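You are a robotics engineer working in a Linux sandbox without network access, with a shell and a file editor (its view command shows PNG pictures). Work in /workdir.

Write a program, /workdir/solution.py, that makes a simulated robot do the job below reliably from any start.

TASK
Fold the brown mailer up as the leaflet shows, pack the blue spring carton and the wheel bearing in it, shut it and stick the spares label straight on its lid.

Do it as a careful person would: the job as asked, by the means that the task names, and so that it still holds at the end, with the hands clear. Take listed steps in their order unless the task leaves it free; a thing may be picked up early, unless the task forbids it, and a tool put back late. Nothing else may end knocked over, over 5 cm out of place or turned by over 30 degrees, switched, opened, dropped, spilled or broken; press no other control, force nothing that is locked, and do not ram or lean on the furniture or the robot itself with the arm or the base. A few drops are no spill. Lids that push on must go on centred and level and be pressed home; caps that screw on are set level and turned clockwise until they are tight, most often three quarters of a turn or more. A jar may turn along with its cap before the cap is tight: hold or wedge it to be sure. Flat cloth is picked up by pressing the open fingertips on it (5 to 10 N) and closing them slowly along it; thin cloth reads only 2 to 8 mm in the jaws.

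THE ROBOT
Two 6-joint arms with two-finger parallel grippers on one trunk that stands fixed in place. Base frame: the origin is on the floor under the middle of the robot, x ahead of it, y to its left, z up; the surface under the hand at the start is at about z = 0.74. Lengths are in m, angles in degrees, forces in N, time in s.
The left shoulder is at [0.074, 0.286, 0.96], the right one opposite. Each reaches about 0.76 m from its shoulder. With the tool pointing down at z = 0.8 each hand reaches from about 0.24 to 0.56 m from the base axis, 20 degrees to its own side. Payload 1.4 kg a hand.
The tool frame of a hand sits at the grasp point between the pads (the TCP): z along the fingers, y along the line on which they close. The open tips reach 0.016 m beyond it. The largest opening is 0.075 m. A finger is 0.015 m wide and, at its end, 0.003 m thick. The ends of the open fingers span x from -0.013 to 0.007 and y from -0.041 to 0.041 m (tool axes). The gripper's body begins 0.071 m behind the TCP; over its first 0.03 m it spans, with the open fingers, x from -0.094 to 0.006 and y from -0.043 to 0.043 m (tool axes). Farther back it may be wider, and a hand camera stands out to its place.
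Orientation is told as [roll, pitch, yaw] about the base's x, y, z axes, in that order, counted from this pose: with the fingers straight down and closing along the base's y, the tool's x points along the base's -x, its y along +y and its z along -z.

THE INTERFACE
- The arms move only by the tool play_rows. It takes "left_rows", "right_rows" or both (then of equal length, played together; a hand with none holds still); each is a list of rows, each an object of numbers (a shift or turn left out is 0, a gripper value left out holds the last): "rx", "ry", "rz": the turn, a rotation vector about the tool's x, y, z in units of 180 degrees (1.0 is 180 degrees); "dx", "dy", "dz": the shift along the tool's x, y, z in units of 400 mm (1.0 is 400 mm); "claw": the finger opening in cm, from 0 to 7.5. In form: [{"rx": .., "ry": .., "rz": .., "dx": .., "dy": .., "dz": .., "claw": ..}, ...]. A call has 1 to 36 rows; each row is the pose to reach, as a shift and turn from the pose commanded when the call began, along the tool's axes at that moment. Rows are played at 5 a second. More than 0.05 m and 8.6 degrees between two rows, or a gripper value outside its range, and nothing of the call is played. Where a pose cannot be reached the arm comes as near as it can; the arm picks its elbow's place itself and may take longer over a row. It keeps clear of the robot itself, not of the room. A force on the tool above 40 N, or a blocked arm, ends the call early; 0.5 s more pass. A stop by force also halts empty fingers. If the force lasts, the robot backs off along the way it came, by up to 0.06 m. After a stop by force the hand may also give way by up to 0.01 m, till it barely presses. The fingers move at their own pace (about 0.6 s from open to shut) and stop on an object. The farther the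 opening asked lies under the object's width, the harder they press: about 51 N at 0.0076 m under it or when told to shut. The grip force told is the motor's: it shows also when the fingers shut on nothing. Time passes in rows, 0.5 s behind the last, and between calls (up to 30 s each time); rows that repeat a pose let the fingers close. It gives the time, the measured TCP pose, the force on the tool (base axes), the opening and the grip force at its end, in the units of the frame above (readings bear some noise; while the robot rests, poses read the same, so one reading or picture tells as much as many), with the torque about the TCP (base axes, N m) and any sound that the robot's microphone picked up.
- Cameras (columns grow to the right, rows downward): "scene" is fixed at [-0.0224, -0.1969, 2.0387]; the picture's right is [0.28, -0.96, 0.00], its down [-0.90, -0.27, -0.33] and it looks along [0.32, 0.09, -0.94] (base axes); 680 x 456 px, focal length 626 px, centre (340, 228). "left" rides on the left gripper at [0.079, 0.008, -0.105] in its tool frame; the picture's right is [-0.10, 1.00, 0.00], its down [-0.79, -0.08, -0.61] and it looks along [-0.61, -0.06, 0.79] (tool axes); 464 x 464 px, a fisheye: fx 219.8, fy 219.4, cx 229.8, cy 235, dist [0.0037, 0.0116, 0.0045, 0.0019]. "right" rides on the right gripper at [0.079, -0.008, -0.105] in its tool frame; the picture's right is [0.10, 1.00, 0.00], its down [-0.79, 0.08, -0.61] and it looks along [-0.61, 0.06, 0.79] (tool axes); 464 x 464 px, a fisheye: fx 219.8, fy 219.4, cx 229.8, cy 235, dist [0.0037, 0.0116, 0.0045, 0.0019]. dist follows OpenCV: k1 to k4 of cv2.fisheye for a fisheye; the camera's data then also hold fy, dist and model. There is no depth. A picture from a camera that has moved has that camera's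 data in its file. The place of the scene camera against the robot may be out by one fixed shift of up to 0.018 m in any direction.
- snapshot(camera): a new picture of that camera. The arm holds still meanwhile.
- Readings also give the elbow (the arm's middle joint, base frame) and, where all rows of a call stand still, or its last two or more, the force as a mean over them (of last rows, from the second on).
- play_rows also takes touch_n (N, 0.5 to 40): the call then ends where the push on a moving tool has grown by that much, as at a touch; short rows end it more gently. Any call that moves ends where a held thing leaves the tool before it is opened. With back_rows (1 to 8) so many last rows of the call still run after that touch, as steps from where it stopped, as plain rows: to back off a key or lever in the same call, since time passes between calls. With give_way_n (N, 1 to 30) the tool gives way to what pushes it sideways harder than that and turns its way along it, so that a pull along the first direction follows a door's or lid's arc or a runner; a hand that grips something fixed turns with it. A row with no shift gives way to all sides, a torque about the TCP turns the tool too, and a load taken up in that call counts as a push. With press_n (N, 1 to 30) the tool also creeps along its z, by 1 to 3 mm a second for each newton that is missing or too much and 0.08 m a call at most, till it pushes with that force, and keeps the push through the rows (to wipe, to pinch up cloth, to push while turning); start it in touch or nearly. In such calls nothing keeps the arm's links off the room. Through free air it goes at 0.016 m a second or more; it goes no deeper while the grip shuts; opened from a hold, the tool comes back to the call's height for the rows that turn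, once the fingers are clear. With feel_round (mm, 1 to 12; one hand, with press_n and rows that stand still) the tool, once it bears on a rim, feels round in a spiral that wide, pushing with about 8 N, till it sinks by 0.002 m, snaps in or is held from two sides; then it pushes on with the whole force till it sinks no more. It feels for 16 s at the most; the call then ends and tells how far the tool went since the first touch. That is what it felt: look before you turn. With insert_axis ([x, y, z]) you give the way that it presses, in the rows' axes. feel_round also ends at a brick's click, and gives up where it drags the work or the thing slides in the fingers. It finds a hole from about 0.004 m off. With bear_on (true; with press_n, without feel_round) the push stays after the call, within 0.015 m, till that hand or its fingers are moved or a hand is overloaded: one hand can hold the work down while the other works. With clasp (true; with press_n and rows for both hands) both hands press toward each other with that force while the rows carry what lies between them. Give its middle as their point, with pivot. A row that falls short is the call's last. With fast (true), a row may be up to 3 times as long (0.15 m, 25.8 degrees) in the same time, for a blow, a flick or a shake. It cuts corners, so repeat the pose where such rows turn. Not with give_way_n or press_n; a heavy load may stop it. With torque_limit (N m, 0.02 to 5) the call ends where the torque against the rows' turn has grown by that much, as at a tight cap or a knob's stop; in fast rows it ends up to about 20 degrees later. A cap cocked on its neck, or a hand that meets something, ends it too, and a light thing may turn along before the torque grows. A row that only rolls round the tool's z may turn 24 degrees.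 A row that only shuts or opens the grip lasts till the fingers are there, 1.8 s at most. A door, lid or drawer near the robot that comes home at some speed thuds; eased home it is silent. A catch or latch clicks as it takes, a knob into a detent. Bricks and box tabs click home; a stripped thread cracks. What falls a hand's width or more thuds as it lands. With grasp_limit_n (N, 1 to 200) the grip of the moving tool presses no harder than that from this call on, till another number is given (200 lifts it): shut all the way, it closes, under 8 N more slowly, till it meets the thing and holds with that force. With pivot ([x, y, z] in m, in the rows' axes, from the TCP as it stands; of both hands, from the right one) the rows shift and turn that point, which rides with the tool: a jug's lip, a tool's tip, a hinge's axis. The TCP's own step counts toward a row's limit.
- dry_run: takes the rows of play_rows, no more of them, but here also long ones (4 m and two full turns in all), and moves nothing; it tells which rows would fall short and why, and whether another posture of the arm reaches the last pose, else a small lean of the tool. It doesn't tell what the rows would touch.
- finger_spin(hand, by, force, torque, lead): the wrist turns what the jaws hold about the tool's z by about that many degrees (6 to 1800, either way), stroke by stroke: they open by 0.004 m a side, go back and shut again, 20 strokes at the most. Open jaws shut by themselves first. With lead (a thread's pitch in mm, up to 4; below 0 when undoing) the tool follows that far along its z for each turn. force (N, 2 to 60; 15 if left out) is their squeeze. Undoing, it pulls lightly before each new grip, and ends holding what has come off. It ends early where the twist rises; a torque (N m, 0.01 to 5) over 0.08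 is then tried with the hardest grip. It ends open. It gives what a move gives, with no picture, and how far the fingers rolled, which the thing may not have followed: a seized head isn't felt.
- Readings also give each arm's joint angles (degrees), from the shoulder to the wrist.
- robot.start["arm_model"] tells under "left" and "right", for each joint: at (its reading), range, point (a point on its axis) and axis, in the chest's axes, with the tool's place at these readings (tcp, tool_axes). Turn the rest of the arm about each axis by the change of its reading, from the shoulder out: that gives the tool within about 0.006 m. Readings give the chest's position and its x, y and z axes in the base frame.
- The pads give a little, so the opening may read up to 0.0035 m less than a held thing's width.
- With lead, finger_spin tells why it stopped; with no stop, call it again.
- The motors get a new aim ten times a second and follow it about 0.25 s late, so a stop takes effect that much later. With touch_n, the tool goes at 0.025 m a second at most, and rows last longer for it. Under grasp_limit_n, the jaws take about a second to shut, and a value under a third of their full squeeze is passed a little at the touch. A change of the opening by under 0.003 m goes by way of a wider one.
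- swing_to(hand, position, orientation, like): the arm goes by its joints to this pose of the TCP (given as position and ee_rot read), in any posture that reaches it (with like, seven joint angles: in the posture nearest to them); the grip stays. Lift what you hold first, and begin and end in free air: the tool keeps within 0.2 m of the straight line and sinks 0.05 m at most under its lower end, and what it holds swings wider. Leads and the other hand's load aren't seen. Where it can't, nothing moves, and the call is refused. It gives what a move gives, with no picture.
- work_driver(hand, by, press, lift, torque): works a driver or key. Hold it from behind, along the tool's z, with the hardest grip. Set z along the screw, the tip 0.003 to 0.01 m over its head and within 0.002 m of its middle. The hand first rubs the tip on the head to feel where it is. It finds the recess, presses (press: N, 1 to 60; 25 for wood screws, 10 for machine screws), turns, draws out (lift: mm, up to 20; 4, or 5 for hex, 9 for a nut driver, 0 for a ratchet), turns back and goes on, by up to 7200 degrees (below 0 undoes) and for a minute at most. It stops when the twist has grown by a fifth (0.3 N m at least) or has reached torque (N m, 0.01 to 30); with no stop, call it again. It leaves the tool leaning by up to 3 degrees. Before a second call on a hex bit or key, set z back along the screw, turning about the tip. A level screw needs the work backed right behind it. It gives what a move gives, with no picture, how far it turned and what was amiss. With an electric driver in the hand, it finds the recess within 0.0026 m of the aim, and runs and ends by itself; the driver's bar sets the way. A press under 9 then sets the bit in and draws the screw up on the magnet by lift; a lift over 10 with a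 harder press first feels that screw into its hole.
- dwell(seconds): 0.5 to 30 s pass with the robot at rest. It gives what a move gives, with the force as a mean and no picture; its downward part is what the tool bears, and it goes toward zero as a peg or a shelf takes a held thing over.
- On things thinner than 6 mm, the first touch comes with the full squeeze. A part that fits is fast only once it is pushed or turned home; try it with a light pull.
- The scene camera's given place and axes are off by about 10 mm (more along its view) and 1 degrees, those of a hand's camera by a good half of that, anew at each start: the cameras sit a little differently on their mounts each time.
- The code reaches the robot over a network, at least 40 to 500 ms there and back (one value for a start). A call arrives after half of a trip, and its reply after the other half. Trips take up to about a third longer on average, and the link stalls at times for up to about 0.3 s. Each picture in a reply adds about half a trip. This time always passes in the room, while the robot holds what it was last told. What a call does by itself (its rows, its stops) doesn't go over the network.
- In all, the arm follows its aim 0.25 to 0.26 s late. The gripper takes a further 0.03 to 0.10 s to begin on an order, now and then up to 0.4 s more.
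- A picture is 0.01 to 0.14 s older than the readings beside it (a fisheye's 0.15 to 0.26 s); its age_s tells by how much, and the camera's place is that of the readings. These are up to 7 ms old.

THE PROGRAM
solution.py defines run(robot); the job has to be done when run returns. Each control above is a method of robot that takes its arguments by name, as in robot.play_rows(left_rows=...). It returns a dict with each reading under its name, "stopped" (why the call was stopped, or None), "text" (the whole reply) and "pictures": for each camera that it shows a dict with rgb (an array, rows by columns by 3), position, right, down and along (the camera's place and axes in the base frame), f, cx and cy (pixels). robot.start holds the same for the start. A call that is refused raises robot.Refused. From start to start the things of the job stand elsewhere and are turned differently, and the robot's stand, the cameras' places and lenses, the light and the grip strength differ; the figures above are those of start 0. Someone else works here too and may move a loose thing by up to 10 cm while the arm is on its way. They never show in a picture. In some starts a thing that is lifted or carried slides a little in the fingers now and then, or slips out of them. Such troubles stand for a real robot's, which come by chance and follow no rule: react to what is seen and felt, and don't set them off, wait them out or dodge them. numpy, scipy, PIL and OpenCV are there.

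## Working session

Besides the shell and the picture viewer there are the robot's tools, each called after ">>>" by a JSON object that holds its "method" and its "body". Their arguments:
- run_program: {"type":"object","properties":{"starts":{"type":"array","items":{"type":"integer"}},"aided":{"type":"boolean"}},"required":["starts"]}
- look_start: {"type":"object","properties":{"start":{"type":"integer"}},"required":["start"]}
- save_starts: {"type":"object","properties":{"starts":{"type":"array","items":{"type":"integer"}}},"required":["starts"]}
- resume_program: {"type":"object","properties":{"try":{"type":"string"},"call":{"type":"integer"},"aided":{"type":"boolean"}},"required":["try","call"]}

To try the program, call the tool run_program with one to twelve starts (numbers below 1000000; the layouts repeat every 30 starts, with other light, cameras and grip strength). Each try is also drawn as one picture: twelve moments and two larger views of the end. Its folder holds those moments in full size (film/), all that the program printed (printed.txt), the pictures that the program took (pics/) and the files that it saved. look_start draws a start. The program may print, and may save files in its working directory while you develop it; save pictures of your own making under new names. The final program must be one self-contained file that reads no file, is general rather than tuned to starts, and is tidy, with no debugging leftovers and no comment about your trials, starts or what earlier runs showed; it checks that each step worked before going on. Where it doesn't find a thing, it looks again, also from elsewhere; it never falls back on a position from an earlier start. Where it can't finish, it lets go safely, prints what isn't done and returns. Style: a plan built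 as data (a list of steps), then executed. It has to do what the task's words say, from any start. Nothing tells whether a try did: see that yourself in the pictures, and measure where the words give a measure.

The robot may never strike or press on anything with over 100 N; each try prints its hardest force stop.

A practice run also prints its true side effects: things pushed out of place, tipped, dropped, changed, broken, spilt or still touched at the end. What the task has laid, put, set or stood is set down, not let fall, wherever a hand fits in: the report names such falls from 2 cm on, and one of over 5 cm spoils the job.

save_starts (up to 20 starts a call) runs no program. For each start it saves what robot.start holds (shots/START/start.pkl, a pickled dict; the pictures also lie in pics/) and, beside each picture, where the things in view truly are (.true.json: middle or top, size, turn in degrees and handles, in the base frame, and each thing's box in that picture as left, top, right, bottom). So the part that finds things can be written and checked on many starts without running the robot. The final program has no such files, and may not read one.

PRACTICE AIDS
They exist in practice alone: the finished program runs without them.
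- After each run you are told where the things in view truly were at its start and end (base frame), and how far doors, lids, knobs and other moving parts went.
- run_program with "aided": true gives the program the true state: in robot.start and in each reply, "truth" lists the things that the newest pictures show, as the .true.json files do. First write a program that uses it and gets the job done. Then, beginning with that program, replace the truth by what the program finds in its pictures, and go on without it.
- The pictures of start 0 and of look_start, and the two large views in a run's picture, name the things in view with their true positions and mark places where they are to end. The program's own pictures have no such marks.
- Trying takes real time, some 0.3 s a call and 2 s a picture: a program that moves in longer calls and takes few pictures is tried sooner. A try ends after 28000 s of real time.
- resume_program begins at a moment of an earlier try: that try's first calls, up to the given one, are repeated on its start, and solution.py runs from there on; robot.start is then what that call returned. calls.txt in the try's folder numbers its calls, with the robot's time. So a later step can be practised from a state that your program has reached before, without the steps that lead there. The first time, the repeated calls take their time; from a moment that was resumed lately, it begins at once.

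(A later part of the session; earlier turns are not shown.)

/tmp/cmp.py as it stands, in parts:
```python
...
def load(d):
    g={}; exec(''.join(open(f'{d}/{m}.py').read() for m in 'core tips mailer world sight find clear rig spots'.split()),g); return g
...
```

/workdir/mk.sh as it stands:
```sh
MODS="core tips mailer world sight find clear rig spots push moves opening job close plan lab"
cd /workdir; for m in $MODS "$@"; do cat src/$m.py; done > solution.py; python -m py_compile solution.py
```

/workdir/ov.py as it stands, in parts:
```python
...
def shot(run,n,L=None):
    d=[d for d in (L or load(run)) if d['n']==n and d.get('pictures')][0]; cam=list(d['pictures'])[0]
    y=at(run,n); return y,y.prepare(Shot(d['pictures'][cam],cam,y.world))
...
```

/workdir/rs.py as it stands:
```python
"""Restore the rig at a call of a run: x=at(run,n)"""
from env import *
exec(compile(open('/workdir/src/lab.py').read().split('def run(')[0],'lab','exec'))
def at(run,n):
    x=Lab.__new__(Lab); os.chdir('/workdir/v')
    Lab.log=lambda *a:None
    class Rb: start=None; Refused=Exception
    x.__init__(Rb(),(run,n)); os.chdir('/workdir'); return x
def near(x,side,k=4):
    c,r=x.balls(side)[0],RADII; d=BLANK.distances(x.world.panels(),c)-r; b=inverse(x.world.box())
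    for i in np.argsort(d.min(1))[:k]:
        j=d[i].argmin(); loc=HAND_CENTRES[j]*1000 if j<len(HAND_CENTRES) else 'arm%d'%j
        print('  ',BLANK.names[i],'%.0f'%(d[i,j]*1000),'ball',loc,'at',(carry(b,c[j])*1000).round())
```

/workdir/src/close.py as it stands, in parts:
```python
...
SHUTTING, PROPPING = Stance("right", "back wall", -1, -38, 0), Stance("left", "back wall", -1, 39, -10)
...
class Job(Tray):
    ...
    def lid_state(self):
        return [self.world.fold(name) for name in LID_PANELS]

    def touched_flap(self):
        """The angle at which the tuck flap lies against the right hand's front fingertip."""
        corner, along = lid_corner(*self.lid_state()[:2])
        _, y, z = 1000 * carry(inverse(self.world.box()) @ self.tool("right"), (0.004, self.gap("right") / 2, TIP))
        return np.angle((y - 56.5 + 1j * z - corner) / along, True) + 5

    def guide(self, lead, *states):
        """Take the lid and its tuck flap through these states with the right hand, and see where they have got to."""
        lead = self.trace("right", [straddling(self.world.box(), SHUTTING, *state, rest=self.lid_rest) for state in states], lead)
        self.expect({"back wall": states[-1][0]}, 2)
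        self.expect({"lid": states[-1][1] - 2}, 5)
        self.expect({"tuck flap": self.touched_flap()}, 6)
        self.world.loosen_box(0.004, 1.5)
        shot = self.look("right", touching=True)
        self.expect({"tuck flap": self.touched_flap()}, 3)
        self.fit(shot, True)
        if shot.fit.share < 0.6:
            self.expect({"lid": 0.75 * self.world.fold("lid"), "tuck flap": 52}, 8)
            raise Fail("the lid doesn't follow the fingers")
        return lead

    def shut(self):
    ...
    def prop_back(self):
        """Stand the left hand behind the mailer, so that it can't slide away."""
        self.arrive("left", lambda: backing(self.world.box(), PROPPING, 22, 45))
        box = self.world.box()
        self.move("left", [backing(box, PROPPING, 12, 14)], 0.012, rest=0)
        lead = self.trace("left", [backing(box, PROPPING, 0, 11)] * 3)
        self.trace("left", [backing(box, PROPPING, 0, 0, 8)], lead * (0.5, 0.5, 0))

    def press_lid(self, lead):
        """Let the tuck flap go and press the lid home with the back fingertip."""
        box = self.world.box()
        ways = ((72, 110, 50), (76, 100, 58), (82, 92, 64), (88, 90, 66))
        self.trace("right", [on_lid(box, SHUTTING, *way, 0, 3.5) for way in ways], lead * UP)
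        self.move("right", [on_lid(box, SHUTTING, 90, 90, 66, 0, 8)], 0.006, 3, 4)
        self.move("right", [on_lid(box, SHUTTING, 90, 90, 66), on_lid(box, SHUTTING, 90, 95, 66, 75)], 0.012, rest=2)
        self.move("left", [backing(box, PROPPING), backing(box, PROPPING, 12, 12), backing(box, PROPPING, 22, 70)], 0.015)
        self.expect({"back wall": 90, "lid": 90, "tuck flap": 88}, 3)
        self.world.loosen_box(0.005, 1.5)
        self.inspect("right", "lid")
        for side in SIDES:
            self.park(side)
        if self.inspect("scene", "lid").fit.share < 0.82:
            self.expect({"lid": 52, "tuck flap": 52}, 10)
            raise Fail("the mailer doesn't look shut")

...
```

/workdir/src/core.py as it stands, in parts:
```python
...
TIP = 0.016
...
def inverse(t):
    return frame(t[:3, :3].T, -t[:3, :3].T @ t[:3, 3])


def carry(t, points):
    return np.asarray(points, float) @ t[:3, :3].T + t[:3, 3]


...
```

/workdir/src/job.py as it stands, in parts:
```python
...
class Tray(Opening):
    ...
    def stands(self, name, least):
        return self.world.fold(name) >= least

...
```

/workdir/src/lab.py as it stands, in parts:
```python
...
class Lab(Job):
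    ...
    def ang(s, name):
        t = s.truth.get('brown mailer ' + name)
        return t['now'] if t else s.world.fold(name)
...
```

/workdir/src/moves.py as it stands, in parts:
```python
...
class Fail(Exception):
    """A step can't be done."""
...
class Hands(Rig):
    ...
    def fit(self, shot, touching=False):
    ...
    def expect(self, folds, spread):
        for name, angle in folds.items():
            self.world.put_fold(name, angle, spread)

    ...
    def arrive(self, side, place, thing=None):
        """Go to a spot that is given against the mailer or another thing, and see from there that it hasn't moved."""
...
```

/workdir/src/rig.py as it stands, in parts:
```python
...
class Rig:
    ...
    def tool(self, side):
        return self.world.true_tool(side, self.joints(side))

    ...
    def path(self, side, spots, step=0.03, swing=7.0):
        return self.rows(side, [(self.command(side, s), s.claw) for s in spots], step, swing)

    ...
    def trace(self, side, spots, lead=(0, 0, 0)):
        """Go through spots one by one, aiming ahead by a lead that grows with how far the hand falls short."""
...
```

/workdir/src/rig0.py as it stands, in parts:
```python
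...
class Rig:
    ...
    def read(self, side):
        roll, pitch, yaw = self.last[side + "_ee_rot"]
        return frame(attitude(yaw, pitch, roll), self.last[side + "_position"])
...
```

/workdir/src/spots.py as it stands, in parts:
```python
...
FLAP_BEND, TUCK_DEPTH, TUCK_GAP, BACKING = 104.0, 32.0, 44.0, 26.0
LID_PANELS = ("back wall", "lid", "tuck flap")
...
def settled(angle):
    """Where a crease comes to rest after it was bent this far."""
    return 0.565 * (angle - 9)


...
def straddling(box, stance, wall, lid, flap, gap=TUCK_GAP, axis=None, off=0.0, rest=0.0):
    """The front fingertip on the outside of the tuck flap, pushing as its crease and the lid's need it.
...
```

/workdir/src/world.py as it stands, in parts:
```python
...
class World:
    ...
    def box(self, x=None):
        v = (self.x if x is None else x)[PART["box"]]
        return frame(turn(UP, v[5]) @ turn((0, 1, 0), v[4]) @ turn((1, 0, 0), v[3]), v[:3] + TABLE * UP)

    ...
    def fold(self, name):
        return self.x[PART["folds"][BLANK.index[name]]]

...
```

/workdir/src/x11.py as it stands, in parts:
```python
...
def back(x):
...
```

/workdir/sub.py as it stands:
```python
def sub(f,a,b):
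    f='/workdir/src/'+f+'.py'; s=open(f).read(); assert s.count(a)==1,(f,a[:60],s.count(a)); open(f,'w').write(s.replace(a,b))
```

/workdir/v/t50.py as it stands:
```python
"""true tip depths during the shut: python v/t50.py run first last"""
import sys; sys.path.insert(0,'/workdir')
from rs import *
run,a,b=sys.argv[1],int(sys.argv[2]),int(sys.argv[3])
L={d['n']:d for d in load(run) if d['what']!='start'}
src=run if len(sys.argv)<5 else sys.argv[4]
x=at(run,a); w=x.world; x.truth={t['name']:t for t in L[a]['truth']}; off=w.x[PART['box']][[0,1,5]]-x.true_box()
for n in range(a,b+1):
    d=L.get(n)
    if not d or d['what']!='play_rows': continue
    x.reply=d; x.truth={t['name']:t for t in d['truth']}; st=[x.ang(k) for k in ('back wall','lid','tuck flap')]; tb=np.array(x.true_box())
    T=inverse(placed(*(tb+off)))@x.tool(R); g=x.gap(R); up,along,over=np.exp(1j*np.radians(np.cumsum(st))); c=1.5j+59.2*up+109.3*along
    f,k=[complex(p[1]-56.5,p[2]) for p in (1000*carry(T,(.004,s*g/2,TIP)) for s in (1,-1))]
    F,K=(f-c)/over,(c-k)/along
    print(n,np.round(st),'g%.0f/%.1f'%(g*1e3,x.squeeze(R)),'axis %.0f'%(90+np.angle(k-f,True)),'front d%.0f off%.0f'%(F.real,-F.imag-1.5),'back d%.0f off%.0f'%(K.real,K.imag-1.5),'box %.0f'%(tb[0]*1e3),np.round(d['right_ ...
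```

```bash
cd /workdir; grep -v TIGHT runs/060_start24/notes.txt | cut -c1-110
```

```text
475 look s 112 0.99 0 dbox -5 -5 -0.4
475 see feeder s [-6. -3.] -2
475 see leaflet s (0.78 -0.11 7)
475 ## t1073 shut the lid
476 look s 111 0.98 0 dbox -5 -5 -0.4
478 look r 85 0.98 2 [1 0 0] dbox -5 -4 -0.3
479 trace R[0 -16 164]g56/0F[0 -4 -1] fw=86 bw=91 l=35 tf=50 lfe=90 lbe=90 low=90 lwt=82 liw=98 llw=99 rfe=90 
480 trace R[0 -15 161]g56/0F[0 -3 0]
481 trace R[0 -14 160]g56/0F[0 0 1]
482 trace R[1 -21 140]g56/0F[0 0 2] l=42 tf=61
483 trace R[1 -23 121]g56/1F[-1 0 2] l=50 tf=66 box 461 31 -71
484 trace R[1 -17 120]g56/1F[0 -1 2] box 468 34 -71
485 look r 88 0.99 33 [-2 -15 0] dbox -4 -5 -0.5
487 look l 56 0.98 1 [2 0 0] dbox -5 -5 -0.3
488 prop_ba L[6 126 19]g74/0F[2 4 -1]
489 trace L[6 119 17]g74/0F[0 3 1]
490 trace L[6 119 16]g74/0F[-2 0 3]
491 trace L[13 117 16]g74/0F[-2 -3 1]
492 trace L[10 119 11]g74/0F[-2 -2 13]
493 trace R[0 -26 115]g44/1F[0 -5 2] l=60 tf=61
494 look r 60 0.97 31 [-2 -1 0] dbox -3 -6 -0.4
495 trace R[-1 -20 113]g44/1F[0 -5 2] l=62 tf=51
496 look r 29 0.52 12 LOST [0 0 0] dbox -3 -6 -0.8 l-18 tf+50
496 ## t1109 Trouble while trying to shut the lid: the lid doesn't follow the fingers
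497 back_of R[26 -26 146]g44/0F[0 1 0] l=40
498 !! right hand row 8 (row 8: the arm can't take that pose from this posture
498 None R[113 23 409]g44/0F[0 -4 -1] l=36
499 go R[139 5 438]g44/0F[0 1 0]
501 back_of L[-22 114 50]g74/0F[2 3 0] box 462 33 -67
503 look s 114 0.97 4 dbox -4 -4 -0.5
503 see feeder s [-6. -3.] -2
503 see leaflet s (0.78 -0.11 7)
503 ## t1126 shut the lid
504 look s 112 0.97 0 dbox -4 -4 -0.4
506 look r 91 0.99 2 [0 0 0] dbox -5 -4 -0.6
507 trace R[3 -16 164]g56/0F[0 2 0]
508 trace R[3 -14 164]g56/0F[1 -1 0]
509 trace R[2 -14 159]g56/0F[0 1 1]
510 trace R[2 -21 140]g56/0F[1 1 1] l=43 tf=57
511 trace R[1 -21 126]g56/0F[0 2 2] l=50 tf=61 box 470 37 -68
512 trace R[1 -19 121]g56/0F[0 -1 2] l=52 tf=63 box 473 38 -69
513 look r 94 0.99 28 [1 -12 0] dbox -5 -4 -0.1
515 look l 56 0.97 2 [-1 -1 0] dbox -4 -4 -0.3
516 prop_ba L[5 125 18]g74/0F[-1 1 1]
517 trace L[5 120 19]g74/0F[1 5 0]
518 trace L[10 117 18]g74/0F[-2 -1 1]
519 trace L[13 117 18]g74/0F[-2 -3 2]
520 trace L[10 121 12]g73/0F[-1 -1 14]
521 trace R[2 -26 117]g45/1F[1 -6 2] l=56 tf=67
522 look r 54 0.96 17 [-1 -2 0] dbox -4 -5 -0.3
523 trace R[1 -22 115]g45/2F[1 -7 3] l=61 tf=53
524 look r 27 0.44 10 LOST [0 0 0] dbox -4 -5 -0.4 l-17 tf+45
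524 ## t1160 Trouble while trying to shut the lid: the lid doesn't follow the fingers
525 back_of R[26 -29 155]g44/0F[-1 0 0] l=36 tf=50
527 back_of L[-21 115 51]g74/0F[-1 -1 -1] box 467 38 -65
528 ## t1175 Not done: shut the lid; take the label; lay the label on the lid; press the label down; see that 
529 look s 112 0.97 11 dbox -4 -5 -0.5
529 end tf=52
529 label true [415. -190. 13.] 13.8
```

```bash
cd /workdir && cat > e5.py <<'EOF'
from sub import sub
sub('spots','''    tip = corner + over * (TUCK_DEPTH - 1j * (1.5 + off))''','''    deeper = np.clip(rest / 6, 0, 6)
    depth, gap = TUCK_DEPTH + deeper, gap + deeper
    tip = corner + over * (depth - 1j * (1.5 + off))''')
sub('spots','settled(FLAP_BEND), 0) / TUCK_DEPTH','settled(FLAP_BEND), 0) / depth')
sub('spots','across * (TUCK_DEPTH + 109.3 * cos)','across * (depth + 109.3 * cos)')
sub('close','''        self.arrive("right", lambda: straddling(self.world.box(), SHUTTING, *self.lid_state(), 56, 100, 18))
        wall, self.lid_rest, flap = state = self.lid_state()
        lead = self.trace("right", [straddling(self.world.box(), SHUTTING, *state, 56, 100, off) for off in (10, 6)])
''','''        ajar = self.stands("lid", 25)
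        if ajar:
            self.prop_back()
        self.arrive("right", lambda: straddling(self.world.box(), SHUTTING, *self.lid_state(), 56, 100, 18))
        _, self.lid_rest, flap = state = self.lid_state()
        lead = self.trace("right", [straddling(self.world.box(), SHUTTING, *state, 56, 100, off, self.lid_rest) for off in (10, 6)])
''')
sub('close','''        self.prop_back()
        lead, lid =''','''        if not ajar:
            self.prop_back()
        lead, lid =''')
EOF
python e5.py; sh mk.sh z7
```

```text
(no output)
```

>>> {"method": "resume_program", "body": {"try": "056_start24", "call": 474, "aided": true}}

```text
start 24: the program ran to its end; ended at 1171 s after 53 calls; force stops 0; side effects: none; picture: runs/061_start24/film.png
truly, at the start (base frame, m): brown mailer middle [0.497, -0.021, 0.741], turned 144.0 degrees; blue spring carton middle [0.611, 0.383, 0.749], turned 150.0 degrees; brown mailer inside top [0.495, -0.024, 0.743], turned 144.0 degrees; wheel bearing middle [0.513, 0.194, 0.748], turned 139.0 degrees; spares label middle [0.478, -0.434, 0.815], turned -51.0 degrees; brown mailer right lid wing middle [0.313, -0.098, 0.741], turned to 0.0 degrees (shut 90.0, open 0.0); brown mailer lid middle [0.397, -0.158, 0.741], turned to -0.0 degrees (shut 90.0, open 0.0); brown mailer tuck flap middle [0.349, -0.223, 0.741], turned to -0.0 degrees (shut 90.0, open 0.0); brown mailer right back ear middle [0.355, -0.021, 0.741], turned to 0.0 degrees (shut 90.0, open 0.0); brown mailer back wall middle [0.447, -0.09, 0.741], turned to -0.0 degrees (shut 90.0, open 0.0); brown mailer left lid wing middle [0.48, -0.22, 0.741], turned to 0.0 degrees (shut 90.0, open 0.0); brown mailer right outer wall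 middle [0.398, 0.052, 0.741], turned to -0.0 degrees (shut 90.0, open 0.0); brown mailer right wall top middle [0.372, 0.071, 0.741], turned to 0.0 degrees (shut 90.0, open 0.0); brown mailer right inner wall middle [0.346, 0.09, 0.741], turned to 0.0 degrees (shut 90.0, open 0.0); brown mailer left back ear middle [0.54, -0.157, 0.741], turned to 0.0 degrees (shut 90.0, open 0.0); brown mailer right front ear middle [0.455, 0.115, 0.741], turned to -0.0 degrees (shut 90.0, open 0.0)
truly, at the end (base frame, m): brown mailer middle [0.444, 0.026, 0.741], turned -62.0 degrees; spares label middle [0.478, -0.434, 0.815], turned -51.0 degrees; label feeder middle [0.507, -0.41, 0.777], turned -51.0 degrees; brown mailer left wall top middle [0.401, 0.106, 0.801], turned to 81.7 degrees (shut 90.0, open 0.0); brown mailer left lid wing middle [0.41, 0.097, 0.83], turned to 100.2 degrees (shut 90.0, open 0.0); brown mailer left outer wall middle [0.4, 0.109, 0.771], turned to 89.6 degrees (shut 90.0, open 0.0); brown mailer left inner wall middle [0.403, 0.102, 0.772], turned to 97.5 degrees (shut 90.0, open 0.0)
truly, parts that move: brown mailer right lid wing turns from 90 (shut) to 0 (open) degrees: 0 at the start, 0 to 98.1 on the way, 98 at the end; brown mailer lid turns from 90 (shut) to 0 (open) degrees: -0 at the start, -0 to 67.2 on the way, 38.4 at the end; brown mailer tuck flap turns from 90 (shut) to 0 (open) degrees: -0 at the start, -0 to 75.9 on the way, 50.2 at the end; brown mailer right back ear turns from 90 (shut) to 0 (open) degrees: 0 at the start, 0 to 0 on the way, 0 at the end; brown mailer back wall turns from 90 (shut) to 0 (open) degrees: -0 at the start, -0 to 91.3 on the way, 91.3 at the end; brown mailer left lid wing turns from 90 (shut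) to 0 (open) degrees: 0 at the start, 0 to 100.3 on the way, 100.2 at the end; brown mailer right outer wall turns from 90 (shut) to 0 (open) degrees: -0 at the start, -0 to 89.6 on the way, 89.6 at the end; brown mailer right wall top turns from 90 (shut) to 0 (open) degrees: 0 at the start, 0 to 80.9 on the way, 80.9 at the end
```

```bash
cd /workdir; grep -v TIGHT runs/061_start24/notes.txt | cut -c1-110 | head -48; python v/t50.py 061_start24 484 510 | head -20
```

```text
475 look s 112 0.99 0 dbox -5 -5 -0.4
475 see feeder s [-6. -3.] -2
475 see leaflet s (0.78 -0.11 7)
475 ## t1073 shut the lid
476 look s 111 0.98 0 dbox -5 -5 -0.4
478 look l 58 0.97 1 [0 0 0] dbox -5 -4 -0.4 l+4 llw-4
479 prop_ba L[6 125 18]g74/0F[2 3 -1] fw=86 bw=91 l=34 tf=50 lfe=90 lbe=90 low=90 lwt=82 liw=98 llw=100 rfe=90
480 trace L[6 119 18]g74/0F[0 3 1]
481 trace L[10 115 18]g74/0F[-2 -1 2]
482 trace L[13 114 16]g74/0F[-2 -2 2]
483 trace L[11 117 11]g74/0F[-1 0 14]
485 look r 63 0.98 4 [-1 1 0] dbox -3 -3 -1.2
486 trace R[1 -16 163]g62/0F[0 2 0]
487 trace R[1 -16 163]g62/0F[0 1 0]
488 trace R[1 -16 161]g62/0F[0 0 0]
489 trace R[1 -25 138]g62/0F[0 1 2] l=42 tf=62
490 trace R[1 -27 123]g62/0F[1 -1 2] l=48 tf=70
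491 trace R[1 -24 116]g62/1F[0 -3 2] l=52 tf=76
492 look r 64 0.98 4 [0 -2 0] dbox -4 -3 -0.7
493 trace R[0 -28 106]g50/1F[0 2 2] l=67 tf=56
494 look r 47 0.82 32 [-1 1 0] dbox -4 -4 -0.3
495 trace R[2 -24 109]g50/2F[1 -8 2] l=64
496 look r 32 0.59 14 LOST [0 0 0] dbox -4 -3 -0.8 l-20 tf+43
496 ## t1108 Trouble while trying to shut the lid: the lid doesn't follow the fingers
497 back_of R[27 -31 143]g50/0F[-1 -1 0] l=42 tf=52
499 back_of L[-17 111 48]g74/0F[0 1 -1] l=37 box 449 29 -67
501 look s 111 0.99 3 dbox -4 -4 -0.5
501 see feeder s [-6. -3.] -2
501 see leaflet s (0.78 -0.11 7)
501 ## t1122 shut the lid
502 look s 112 0.99 0 dbox -4 -4 -0.4
504 look l 54 0.89 0 [0 1 0] dbox -5 -4 -0.5
505 prop_ba L[7 121 17]g74/0F[-1 0 0]
506 trace L[7 119 20]g74/0F[0 4 2]
507 trace L[11 115 19]g74/0F[-1 1 2]
508 trace L[14 113 18]g74/0F[-3 -3 3]
509 trace L[11 116 13]g73/0F[-1 1 16]
511 look r 64 0.98 2 [-1 1 0] dbox -4 -3 -0.9
512 trace R[0 -22 155]g62/0F[0 2 0]
513 trace R[0 -21 156]g62/0F[0 -1 -1]
514 trace R[1 -20 157]g62/0F[0 -2 0]
515 trace R[1 -26 136]g62/0F[0 3 1] l=44 tf=59
516 trace R[1 -30 117]g62/1F[1 0 2] l=51 tf=68
517 trace R[-1 -22 113]g62/1F[0 -3 1] l=60 tf=66
518 look r 58 0.98 14 [-1 -4 0] dbox -1 -3 -0.4 tf+4
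519 trace R[1 -30 104]g50/1F[1 0 2] l=67 tf=57
520 look r 42 0.84 29 [-3 2 -2] dbox -2 -5 -0.1 bw+4 l-7 tf+9
521 trace R[-2 -24 110]g50/1F[0 -6 2] l=62
484 [91. 34. 50.] g56/0.0 axis 98 front d35 off9 back d-5 off29 box 453 [ 0. -0.  0.]
486 [91. 34. 50.] g62/0.1 axis 98 front d40 off4 back d-1 off27 box 453 [-0.  2.  0.]
487 [91. 34. 50.] g62/0.1 axis 98 front d40 off4 back d-1 off27 box 453 [-0.  0.  0.]
488 [91. 34. 50.] g62/0.0 axis 98 front d39 off3 back d-0 off26 box 453 [1. 0. 0.]
489 [91. 42. 62.] g62/0.1 axis 98 front d36 off3 back d16 off19 box 453 [-0. -0.  2.]
490 [91. 48. 70.] g62/0.3 axis 98 front d36 off3 back d24 off13 box 455 [-0. -0.  1.]
491 [91. 52. 76.] g62/0.6 axis 98 front d29 off3 back d32 off16 box 455 [-3. -1.  2.]
493 [91. 67. 56.] g50/1.4 axis 100 front d6 off3 back d36 off22 box 455 [-0. -0.  2.]
495 [91. 64. 55.] g50/1.6 axis 96 front d5 off2 back d38 off22 box 455 [-3. -2.  2.]
497 [91. 42. 52.] g50/0.1 axis 95 front d37 off2 back d5 off12 box 455 [-1.  0.  0.]
498 [91. 37. 50.] g50/0.1 axis 269 front d246 off49 back d-224 off-191 box 455 [ 1.  0. -0.]
499 [91. 37. 50.] g50/0.1 axis 269 front d267 off46 back d-235 off-210 box 449 [ 1. -1. -0.]
500 [89. 39. 52.] g50/0.0 axis 269 front d267 off52 back d-234 off-213 box 449 [ 1. -1.  2.]
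503 [91. 37. 50.] g50/0.1 axis 269 front d267 off46 back d-235 off-211 box 449 [ 0.  1. -1.]
505 [91. 37. 50.] g50/0.1 axis 269 front d267 off46 back d-235 off-210 box 449 [ 1. -1. -0.]
506 [91. 37. 50.] g50/0.1 axis 269 front d267 off46 back d-235 off-211 box 449 [ 0. -1.  0.]
507 [91. 37. 50.] g50/0.0 axis 269 front d270 off45 back d-237 off-214 box 449 [ 1. -0.  0.]
508 [91. 37. 50.] g50/0.1 axis 269 front d271 off44 back d-237 off-215 box 448 [ 0. -1.  1.]
509 [91. 37. 50.] g50/0.0 axis 269 front d271 off44 back d-237 off-215 box 448 [ 0.  0. -0.]
510 [91. 37. 50.] g56/0.0 axis 99 front d33 off15 back d-6 off33 box 448 [0. 0. 0.]
```

```bash
cd /workdir && cat > v/t57.py <<'EOF'
"""post-look estimates during the first shut: python v/t57.py run..."""
import sys,re; sys.path.insert(0,'/workdir')
from rs import *
for run in sys.argv[1:]:
    notes=open('/workdir/runs/%s/notes.txt'%run).read().splitlines()
    firsts=[int(l.split()[0]) for l in notes if l.endswith('shut the lid') and '##' in l and 'Trouble' not in l]
    if not firsts: continue
    a=firsts[0]
    L={d['n']:d for d in load(run) if d['what']!='start'}
    calls=[int(l.split()[0]) for l in notes if l.split()[1:3]==['look','r'] and a+7<int(l.split()[0])<a+34]
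    out=[]
    for n in calls[:4]:
        x=at(run,n); w=x.world; d=L[n]; x.truth={t['name']:t for t in d['truth']}
        def depth(st,box):
            T=inverse(box)@x.tool(R); g=x.gap(R); up,along,over=np.exp(1j*np.radians(np.cumsum(st))); c=1.5j+59.2*up+109.3*along
            p=1000*carry(T,(.004,g/2,TIP)); F=(complex(p[1]-56.5,p[2])-c)/over; return F.real,-F.imag-1.5
        st=[x.ang(k) for k in LID_PANELS]
        out.append('%d true[%s] est[%s] d%.0f/%.0f'%(n,' '.join('%.0f'%v for v in st[1:]),' '.join('%.0f'%v for v in x.lid_state()[1:]),*depth(x.lid_state(),w.box())))
    print(run,' | '.join(out))
EOF
python v/t57.py $(ls runs | grep '^05[67]')
```

```text
056_start10 375 true[27 76] est[27 75] d17/0 | 384 true[41 77] est[41 78] d25/0 | 386 true[52 85] est[52 85] d25/-0 | 389 true[51 111] est[51 111] d25/-2
056_start13 432 true[23 86] est[25 84] d25/3 | 441 true[34 93] est[35 92] d33/2 | 443 true[41 110] est[42 109] d34/1 | 446 true[42 116] est[43 117] d34/2
056_start15 395 true[23 85] est[23 85] d25/2 | 404 true[33 92] est[33 92] d33/1 | 406 true[44 99] est[45 99] d31/1 | 409 true[49 116] est[49 119] d30/1
056_start17 399 true[24 81] est[24 81] d23/2 | 408 true[35 86] est[35 86] d32/1 | 410 true[46 95] est[47 94] d30/0 | 413 true[48 112] est[49 112] d29/0
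056_start19 387 true[22 83] est[21 84] d25/1 | 396 true[32 88] est[32 90] d33/1 | 398 true[47 93] est[47 93] d29/-1 | 401 true[49 111] est[49 111] d28/-1
056_start20 412 true[24 82] est[24 81] d21/0 | 421 true[36 85] est[36 86] d32/0 | 423 true[47 96] est[47 96] d28/-1 | 426 true[50 112] est[50 117] d28/1
056_start22 424 true[22 86] est[21 87] d23/1 | 433 true[35 90] est[34 90] d34/0 | 435 true[50 92] est[49 93] d29/1 | 438 true[51 110] est[50 114] d29/1
056_start23 370 true[24 83] est[24 83] d24/2 | 379 true[35 88] est[35 88] d33/2 | 381 true[48 98] est[49 98] d29/2 | 384 true[49 114] est[49 113] d29/1
056_start24 458 true[29 73] est[30 73] d16/2 | 467 true[46 72] est[46 72] d16/1 | 469 true[58 72] est[44 96] d45/2 | 477 true[42 67] est[45 96] d29/25
056_start25 379 true[22 88] est[22 88] d25/1 | 388 true[32 93] est[31 93] d34/0 | 390 true[45 98] est[45 97] d31/-0 | 393 true[49 114] est[49 114] d30/-1
057_start24 461 true[19 87] est[19 87] d32/2 | 470 true[30 91] est[31 91] d35/2 | 472 true[44 95] est[45 94] d32/2 | 475 true[49 116] est[49 115] d30/-0
```

```bash
cd /workdir && cat > e6.py <<'EOF'
from sub import sub
sub('spots','deeper = np.clip(rest / 6, 0, 6)','deeper = np.clip(rest / 2.3, 0, 15) * np.interp(flap, (80, 108), (1, 0.2))')
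sub('close','''        """The angle at which the tuck flap lies against the right hand's front fingertip."""
''','''        """Where the right hand's front fingertip lies on the tuck flap: how far from its crease, and at which angle."""
''')
sub('close','''        return np.angle((y - 56.5 + 1j * z - corner) / along, True) + 5
''','''        touch = (y - 56.5 + 1j * z - corner) / along
        return abs(touch), np.angle(touch, True) + 5
''')
sub('close','''self.touched_flap()}, 6)''','''self.touched_flap()[1]}, 6)''')
sub('close','''self.touched_flap()}, 3)''','''self.touched_flap()[1]}, 3)''')
sub('close','''        if shot.fit.share < 0.6:
            self.expect({"lid": 0.75 * self.world.fold("lid"), "tuck flap": 52}, 8)
            raise Fail("the lid doesn't follow the fingers")
        return lead
''','''        if shot.fit.share < 0.6 or (self.touched_flap()[0] < 22 and not self.stands("tuck flap", 90)):
            self.give_up_lid("the tuck flap doesn't follow the finger")
        return lead

    def give_up_lid(self, trouble):
        """Leave the lid and its flap to spring back."""
        self.expect({"lid": max(settled(self.world.fold("lid") + 8), self.lid_rest), "tuck flap": 52}, 8)
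        raise Fail(trouble)
''')
sub('close','''        self.expect({"lid": 0.75 * self.world.fold("lid"), "tuck flap": 52}, 8)
        raise Fail("the tuck flap doesn't curl in")''','''        self.give_up_lid("the tuck flap doesn't curl in")''')
sub('close','''            self.expect({"lid": 52, "tuck flap": 52}, 10)
            raise Fail("the mailer doesn't look shut")''','''            self.give_up_lid("the mailer doesn't look shut")''')
EOF
python e6.py; sh mk.sh z7
```

```text
(no output)
```

>>> {"method": "resume_program", "body": {"try": "056_start24", "call": 474, "aided": true}}

```text
start 24: the program ran to its end; ended at 1166 s after 49 calls; force stops 0; side effects: none; picture: runs/062_start24/film.png
truly, at the start (base frame, m): brown mailer middle [0.497, -0.021, 0.741], turned 144.0 degrees; blue spring carton middle [0.611, 0.383, 0.749], turned 150.0 degrees; brown mailer inside top [0.495, -0.024, 0.743], turned 144.0 degrees; wheel bearing middle [0.513, 0.194, 0.748], turned 139.0 degrees; spares label middle [0.478, -0.434, 0.815], turned -51.0 degrees; brown mailer right lid wing middle [0.313, -0.098, 0.741], turned to 0.0 degrees (shut 90.0, open 0.0); brown mailer lid middle [0.397, -0.158, 0.741], turned to -0.0 degrees (shut 90.0, open 0.0); brown mailer tuck flap middle [0.349, -0.223, 0.741], turned to -0.0 degrees (shut 90.0, open 0.0); brown mailer right back ear middle [0.355, -0.021, 0.741], turned to 0.0 degrees (shut 90.0, open 0.0); brown mailer back wall middle [0.447, -0.09, 0.741], turned to -0.0 degrees (shut 90.0, open 0.0); brown mailer left lid wing middle [0.48, -0.22, 0.741], turned to 0.0 degrees (shut 90.0, open 0.0); brown mailer right outer wall middle [0.398, 0.052, 0.741], turned to -0.0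 degrees (shut 90.0, open 0.0); brown mailer right wall top middle [0.372, 0.071, 0.741], turned to 0.0 degrees (shut 90.0, open 0.0); brown mailer right inner wall middle [0.346, 0.09, 0.741], turned to 0.0 degrees (shut 90.0, open 0.0); brown mailer left back ear middle [0.54, -0.157, 0.741], turned to 0.0 degrees (shut 90.0, open 0.0); brown mailer right front ear middle [0.455, 0.115, 0.741], turned to -0.0 degrees (shut 90.0, open 0.0)
truly, at the end (base frame, m): brown mailer middle [0.443, 0.027, 0.741], turned -63.0 degrees; spares label middle [0.478, -0.434, 0.815], turned -51.0 degrees; label feeder middle [0.507, -0.41, 0.777], turned -51.0 degrees; brown mailer left lid wing middle [0.412, 0.099, 0.832], turned to 100.2 degrees (shut 90.0, open 0.0); brown mailer left wall top middle [0.402, 0.107, 0.801], turned to 81.7 degrees (shut 90.0, open 0.0); brown mailer left outer wall middle [0.401, 0.11, 0.771], turned to 89.6 degrees (shut 90.0, open 0.0); brown mailer left inner wall middle [0.404, 0.104, 0.772], turned to 97.5 degrees (shut 90.0, open 0.0)
truly, parts that move: brown mailer right lid wing turns from 90 (shut) to 0 (open) degrees: 0 at the start, 0 to 98.1 on the way, 98 at the end; brown mailer lid turns from 90 (shut) to 0 (open) degrees: -0 at the start, -0 to 62.7 on the way, 35.8 at the end; brown mailer tuck flap turns from 90 (shut) to 0 (open) degrees: -0 at the start, -0 to 75.2 on the way, 50.2 at the end; brown mailer right back ear turns from 90 (shut) to 0 (open) degrees: 0 at the start, 0 to 0 on the way, 0 at the end; brown mailer back wall turns from 90 (shut) to 0 (open) degrees: -0 at the start, -0 to 91.3 on the way, 91.3 at the end; brown mailer left lid wing turns from 90 (shut) to 0 (open) degrees: 0 at the start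, 0 to 100.3 on the way, 100.2 at the end; brown mailer right outer wall turns from 90 (shut) to 0 (open) degrees: -0 at the start, -0 to 89.6 on the way, 89.6 at the end; brown mailer right wall top turns from 90 (shut) to 0 (open) degrees: 0 at the start, 0 to 80.8 on the way, 80.8 at the end
```

```bash
cd /workdir; grep "##" runs/062_start24/notes.txt | cut -c1-110 | head -48; python v/t50.py 062_start24 484 515 | head -24
```

```text
475 ## t1073 shut the lid
494 ## t1106 Trouble while trying to shut the lid: the tuck flap doesn't follow the finger
499 ## t1120 shut the lid
518 ## t1152 Trouble while trying to shut the lid: the tuck flap doesn't follow the finger
522 ## t1166 Not done: shut the lid; take the label; lay the label on the lid; press the label down; see that 
484 [91. 34. 50.] g56/0.1 axis 99 front d35 off10 back d-5 off29 box 453 [-0. -0.  1.]
486 [91. 35. 50.] g71/0.1 axis 98 front d46 off3 back d1 off28 box 453 [2. 1. 0.]
487 [91. 35. 50.] g71/0.1 axis 98 front d47 off4 back d-1 off29 box 453 [ 1. -0.  0.]
488 [91. 35. 50.] g71/0.0 axis 98 front d47 off4 back d-1 off29 box 453 [ 1.  0. -1.]
489 [91. 42. 60.] g71/0.5 axis 98 front d45 off3 back d15 off20 box 453 [ 1. -0.  0.]
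490 [91. 47. 69.] g71/0.5 axis 98 front d45 off2 back d26 off12 box 453 [-1. -1.  2.]
491 [91. 53. 75.] g71/0.3 axis 99 front d34 off2 back d39 off16 box 454 [-2. -2.  2.]
493 [91. 63. 72.] g55/0.6 axis 101 front d19 off3 back d34 off16 box 454 [-0. -0.  3.]
495 [91. 44. 55.] g55/0.3 axis 100 front d45 off2 back d3 off9 box 454 [-1.  1.  0.]
496 [91. 36. 50.] g55/0.1 axis 269 front d248 off37 back d-217 off-204 box 454 [-1.  2. -2.]
497 [91. 35. 50.] g55/0.1 axis 269 front d268 off33 back d-228 off-224 box 448 [ 1. -1. -0.]
498 [89. 39. 52.] g55/0.1 axis 269 front d265 off49 back d-234 off-216 box 448 [ 0. -0. -0.]
501 [91. 35. 50.] g55/0.0 axis 269 front d268 off33 back d-228 off-224 box 448 [ 0. -1.  2.]
503 [91. 35. 50.] g55/0.0 axis 269 front d268 off33 back d-228 off-224 box 448 [-0.  0. -1.]
504 [91. 35. 50.] g55/0.0 axis 269 front d268 off33 back d-228 off-224 box 448 [ 0. -0.  0.]
505 [91. 35. 50.] g55/0.1 axis 269 front d270 off33 back d-228 off-226 box 447 [-0. -1. -1.]
506 [91. 35. 50.] g55/0.1 axis 269 front d270 off33 back d-229 off-226 box 447 [ 1.  1. -0.]
507 [91. 35. 50.] g55/0.1 axis 269 front d271 off33 back d-229 off-226 box 447 [ 0.  1. -0.]
508 [91. 35. 50.] g55/0.0 axis 98 front d32 off13 back d-6 off32 box 447 [ 1.  1. -0.]
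510 [91. 35. 50.] g71/0.1 axis 98 front d48 off3 back d-0 off27 box 447 [4. 2. 1.]
511 [91. 36. 50.] g71/0.1 axis 98 front d48 off3 back d0 off27 box 447 [-0. -0. -0.]
512 [91. 36. 50.] g71/0.0 axis 98 front d48 off3 back d0 off27 box 447 [ 0.  0. -0.]
513 [91. 41. 58.] g71/0.4 axis 97 front d44 off2 back d14 off21 box 447 [ 1. -1.  1.]
514 [91. 47. 69.] g71/0.7 axis 98 front d44 off2 back d28 off13 box 447 [-1. -0.  2.]
```

```bash
cd /workdir && cat > e7.py <<'EOF'
from sub import sub
sub('close','lids = np.clip(self.lid_rest + np.array([7, 14, 15, 14, 10]), (7, 14, 27, 38, 46), (58, 60, 60, 60, 56))','lids = np.clip(self.lid_rest * np.array([1.4, 1.62, 1.7, 1.68, 1.52]), (7, 14, 27, 38, 46), (58, 62, 63, 62, 57))')
sub('spots','np.clip(rest / 2.3, 0, 15) * np.interp(flap, (80, 108), (1, 0.2))','np.clip(rest / 2.5, 0, 14) * np.interp(flap, (90, 110), (1, 0.2))')
EOF
python e7.py; sh mk.sh z7
```

```text
(no output)
```

>>> {"method": "resume_program", "body": {"try": "056_start24", "call": 474, "aided": true}}

```text
start 24: the program ran to its end; ended at 1148 s after 43 calls; force stops 0; side effects: none; picture: runs/063_start24/film.png
truly, at the start (base frame, m): brown mailer middle [0.497, -0.021, 0.741], turned 144.0 degrees; blue spring carton middle [0.611, 0.383, 0.749], turned 150.0 degrees; brown mailer inside top [0.495, -0.024, 0.743], turned 144.0 degrees; wheel bearing middle [0.513, 0.194, 0.748], turned 139.0 degrees; spares label middle [0.478, -0.434, 0.815], turned -51.0 degrees; brown mailer right lid wing middle [0.313, -0.098, 0.741], turned to 0.0 degrees (shut 90.0, open 0.0); brown mailer lid middle [0.397, -0.158, 0.741], turned to -0.0 degrees (shut 90.0, open 0.0); brown mailer tuck flap middle [0.349, -0.223, 0.741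], turned to -0.0 degrees (shut 90.0, open 0.0); brown mailer right back ear middle [0.355, -0.021, 0.741], turned to 0.0 degrees (shut 90.0, open 0.0); brown mailer back wall middle [0.447, -0.09, 0.741], turned to -0.0 degrees (shut 90.0, open 0.0); brown mailer left lid wing middle [0.48, -0.22, 0.741], turned to 0.0 degrees (shut 90.0, open 0.0); brown mailer right outer wall middle [0.398, 0.052, 0.741], turned to -0.0 degrees (shut 90.0, open 0.0); brown mailer right wall top middle [0.372, 0.071, 0.741], turned to 0.0 degrees (shut 90.0, open 0.0); brown mailer right inner wall middle [0.346, 0.09, 0.741], turned to 0.0 degrees (shut 90.0, open 0.0); brown mailer left back ear middle [0.54, -0.157, 0.741], turned to 0.0 degrees (shut 90.0, open 0.0); brown mailer right front ear middle [0.455, 0.115, 0.741], turned to -0.0 degrees (shut 90.0, open 0.0)
truly, at the end (base frame, m): spares label middle [0.478, -0.434, 0.815], turned -51.0 degrees; label feeder middle [0.507, -0.41, 0.777], turned -51.0 degrees; brown mailer left wall top middle [0.421, 0.111, 0.801], turned to 81.7 degrees (shut 90.0, open 0.0); brown mailer left outer wall middle [0.42, 0.114, 0.771], turned to 89.6 degrees (shut 90.0, open 0.0); brown mailer left inner wall middle [0.423, 0.108, 0.772], turned to 97.5 degrees (shut 90.0, open 0.0)
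truly, parts that move: brown mailer right lid wing turns from 90 (shut) to 0 (open) degrees: 0 at the start, 0 to 98.1 on the way, 98.1 at the end; brown mailer lid turns from 90 (shut) to 0 (open) degrees: -0 at the start, -0 to 91.1 on the way, 91.1 at the end; brown mailer tuck flap turns from 90 (shut) to 0 (open) degrees: -0 at the start, -0 to 116 on the way, 88.4 at the end; brown mailer right back ear turns from 90 (shut) to 0 (open) degrees: 0 at the start, 0 to 0 on the way, 0 at the end; brown mailer back wall turns from 90 (shut) to 0 (open) degrees: -0 at the start, -0 to 91.3 on the way, 91.3 at the end; brown mailer left lid wing turns from 90 (shut) to 0 (open) degrees: 0 at the start, 0 to 100.3 on the way, 100.2 at the end; brown mailer right outer wall turns from 90 (shut) to 0 (open) degrees: -0 at the start, -0 to 89.6 on the way, 89.6 at the end; brown mailer right wall top turns from 90 (shut) to 0 (open) degrees: 0 at the start, 0 to 80.9 on the way, 80.9 at the end
```

```bash
cd /workdir; grep "##" runs/063_start24/notes.txt | cut -c1-110 | head -48; python v/t50.py 063_start24 487 520 | head -22
```

```text
475 ## t1073 shut the lid
487 [91. 35. 50.] g70/0.1 axis 98 front d45 off3 back d0 off29 box 452 [1. 0. 0.]
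488 [91. 35. 50.] g70/0.0 axis 98 front d45 off3 back d1 off28 box 452 [ 1.  0. -1.]
489 [91. 48. 59.] g70/0.5 axis 97 front d44 off2 back d21 off14 box 452 [ 1. -1.  0.]
490 [91. 55. 71.] g70/0.4 axis 98 front d42 off2 back d35 off6 box 452 [-1. -0.  2.]
491 [91. 61. 76.] g70/0.5 axis 98 front d39 off2 back d44 off2 box 453 [-2. -2.  2.]
493 [91. 70. 79.] g58/0.6 axis 111 front d31 off3 back d34 off7 box 454 [-1. -1.  2.]
495 [91. 62. 88.] g55/1.6 axis 104 front d29 off2 back d37 off6 box 454 [-4. -2.  1.]
497 [ 91.  54. 116.] g47/1.8 axis 99 front d29 off-0 back d45 off5 box 455 [-5. -3.  3.]
498 [ 91.  59. 116.] g47/2.1 axis 100 front d29 off-0 back d47 off2 box 455 [-2. -1.  1.]
500 [ 91.  63. 116.] g47/2.1 axis 106 front d28 off0 back d46 off3 box 455 [-2. -2.  2.]
501 [ 91.  65. 116.] g47/1.9 axis 108 front d28 off1 back d46 off3 box 456 [-2. -2.  2.]
503 [ 91.  69. 116.] g47/1.6 axis 111 front d28 off1 back d46 off3 box 456 [-4. -4. -1.]
504 [ 91.  70. 116.] g47/1.7 axis 113 front d28 off1 back d45 off3 box 456 [-2. -1.  1.]
506 [ 91.  68. 100.] g50/0.9 axis 109 front d31 off6 back d36 off-1 box 456 [1. 2. 2.]
507 [ 91.  71. 100.] g58/0.1 axis 99 front d22 off16 back d39 off-0 box 456 [-1.  0.  3.]
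508 [91. 80. 96.] g64/0.4 axis 91 front d6 off21 back d42 off0 box 456 [-1.  0.  3.]
509 [91. 90. 90.] g66/0.0 axis 89 front d-5 off23 back d42 off1 box 456 [-1.  1.  2.]
510 [91. 91. 88.] g66/0.0 axis 89 front d-3 off25 back d40 off-1 box 456 [ 2.  1. 10.]
511 [91. 91. 88.] g66/0.1 axis 94 front d-67 off24 back d42 off68 box 456 [1. 1. 0.]
512 [91. 91. 88.] g66/0.1 axis 94 front d-67 off24 back d43 off68 box 456 [ 1.  1. -1.]
514 [91. 91. 88.] g66/0.1 axis 94 front d-67 off24 back d43 off68 box 456 [ 1.  0. -0.]
515 [91. 36. 48.] g66/0.0 axis 269 front d264 off24 back d-230 off-227 box 456 [ 4. -3.  1.]
```

```bash
cd /workdir && sh mk.sh && rm -rf old/src_063 && cp -r src old/src_063
```

```text
(no output)
```

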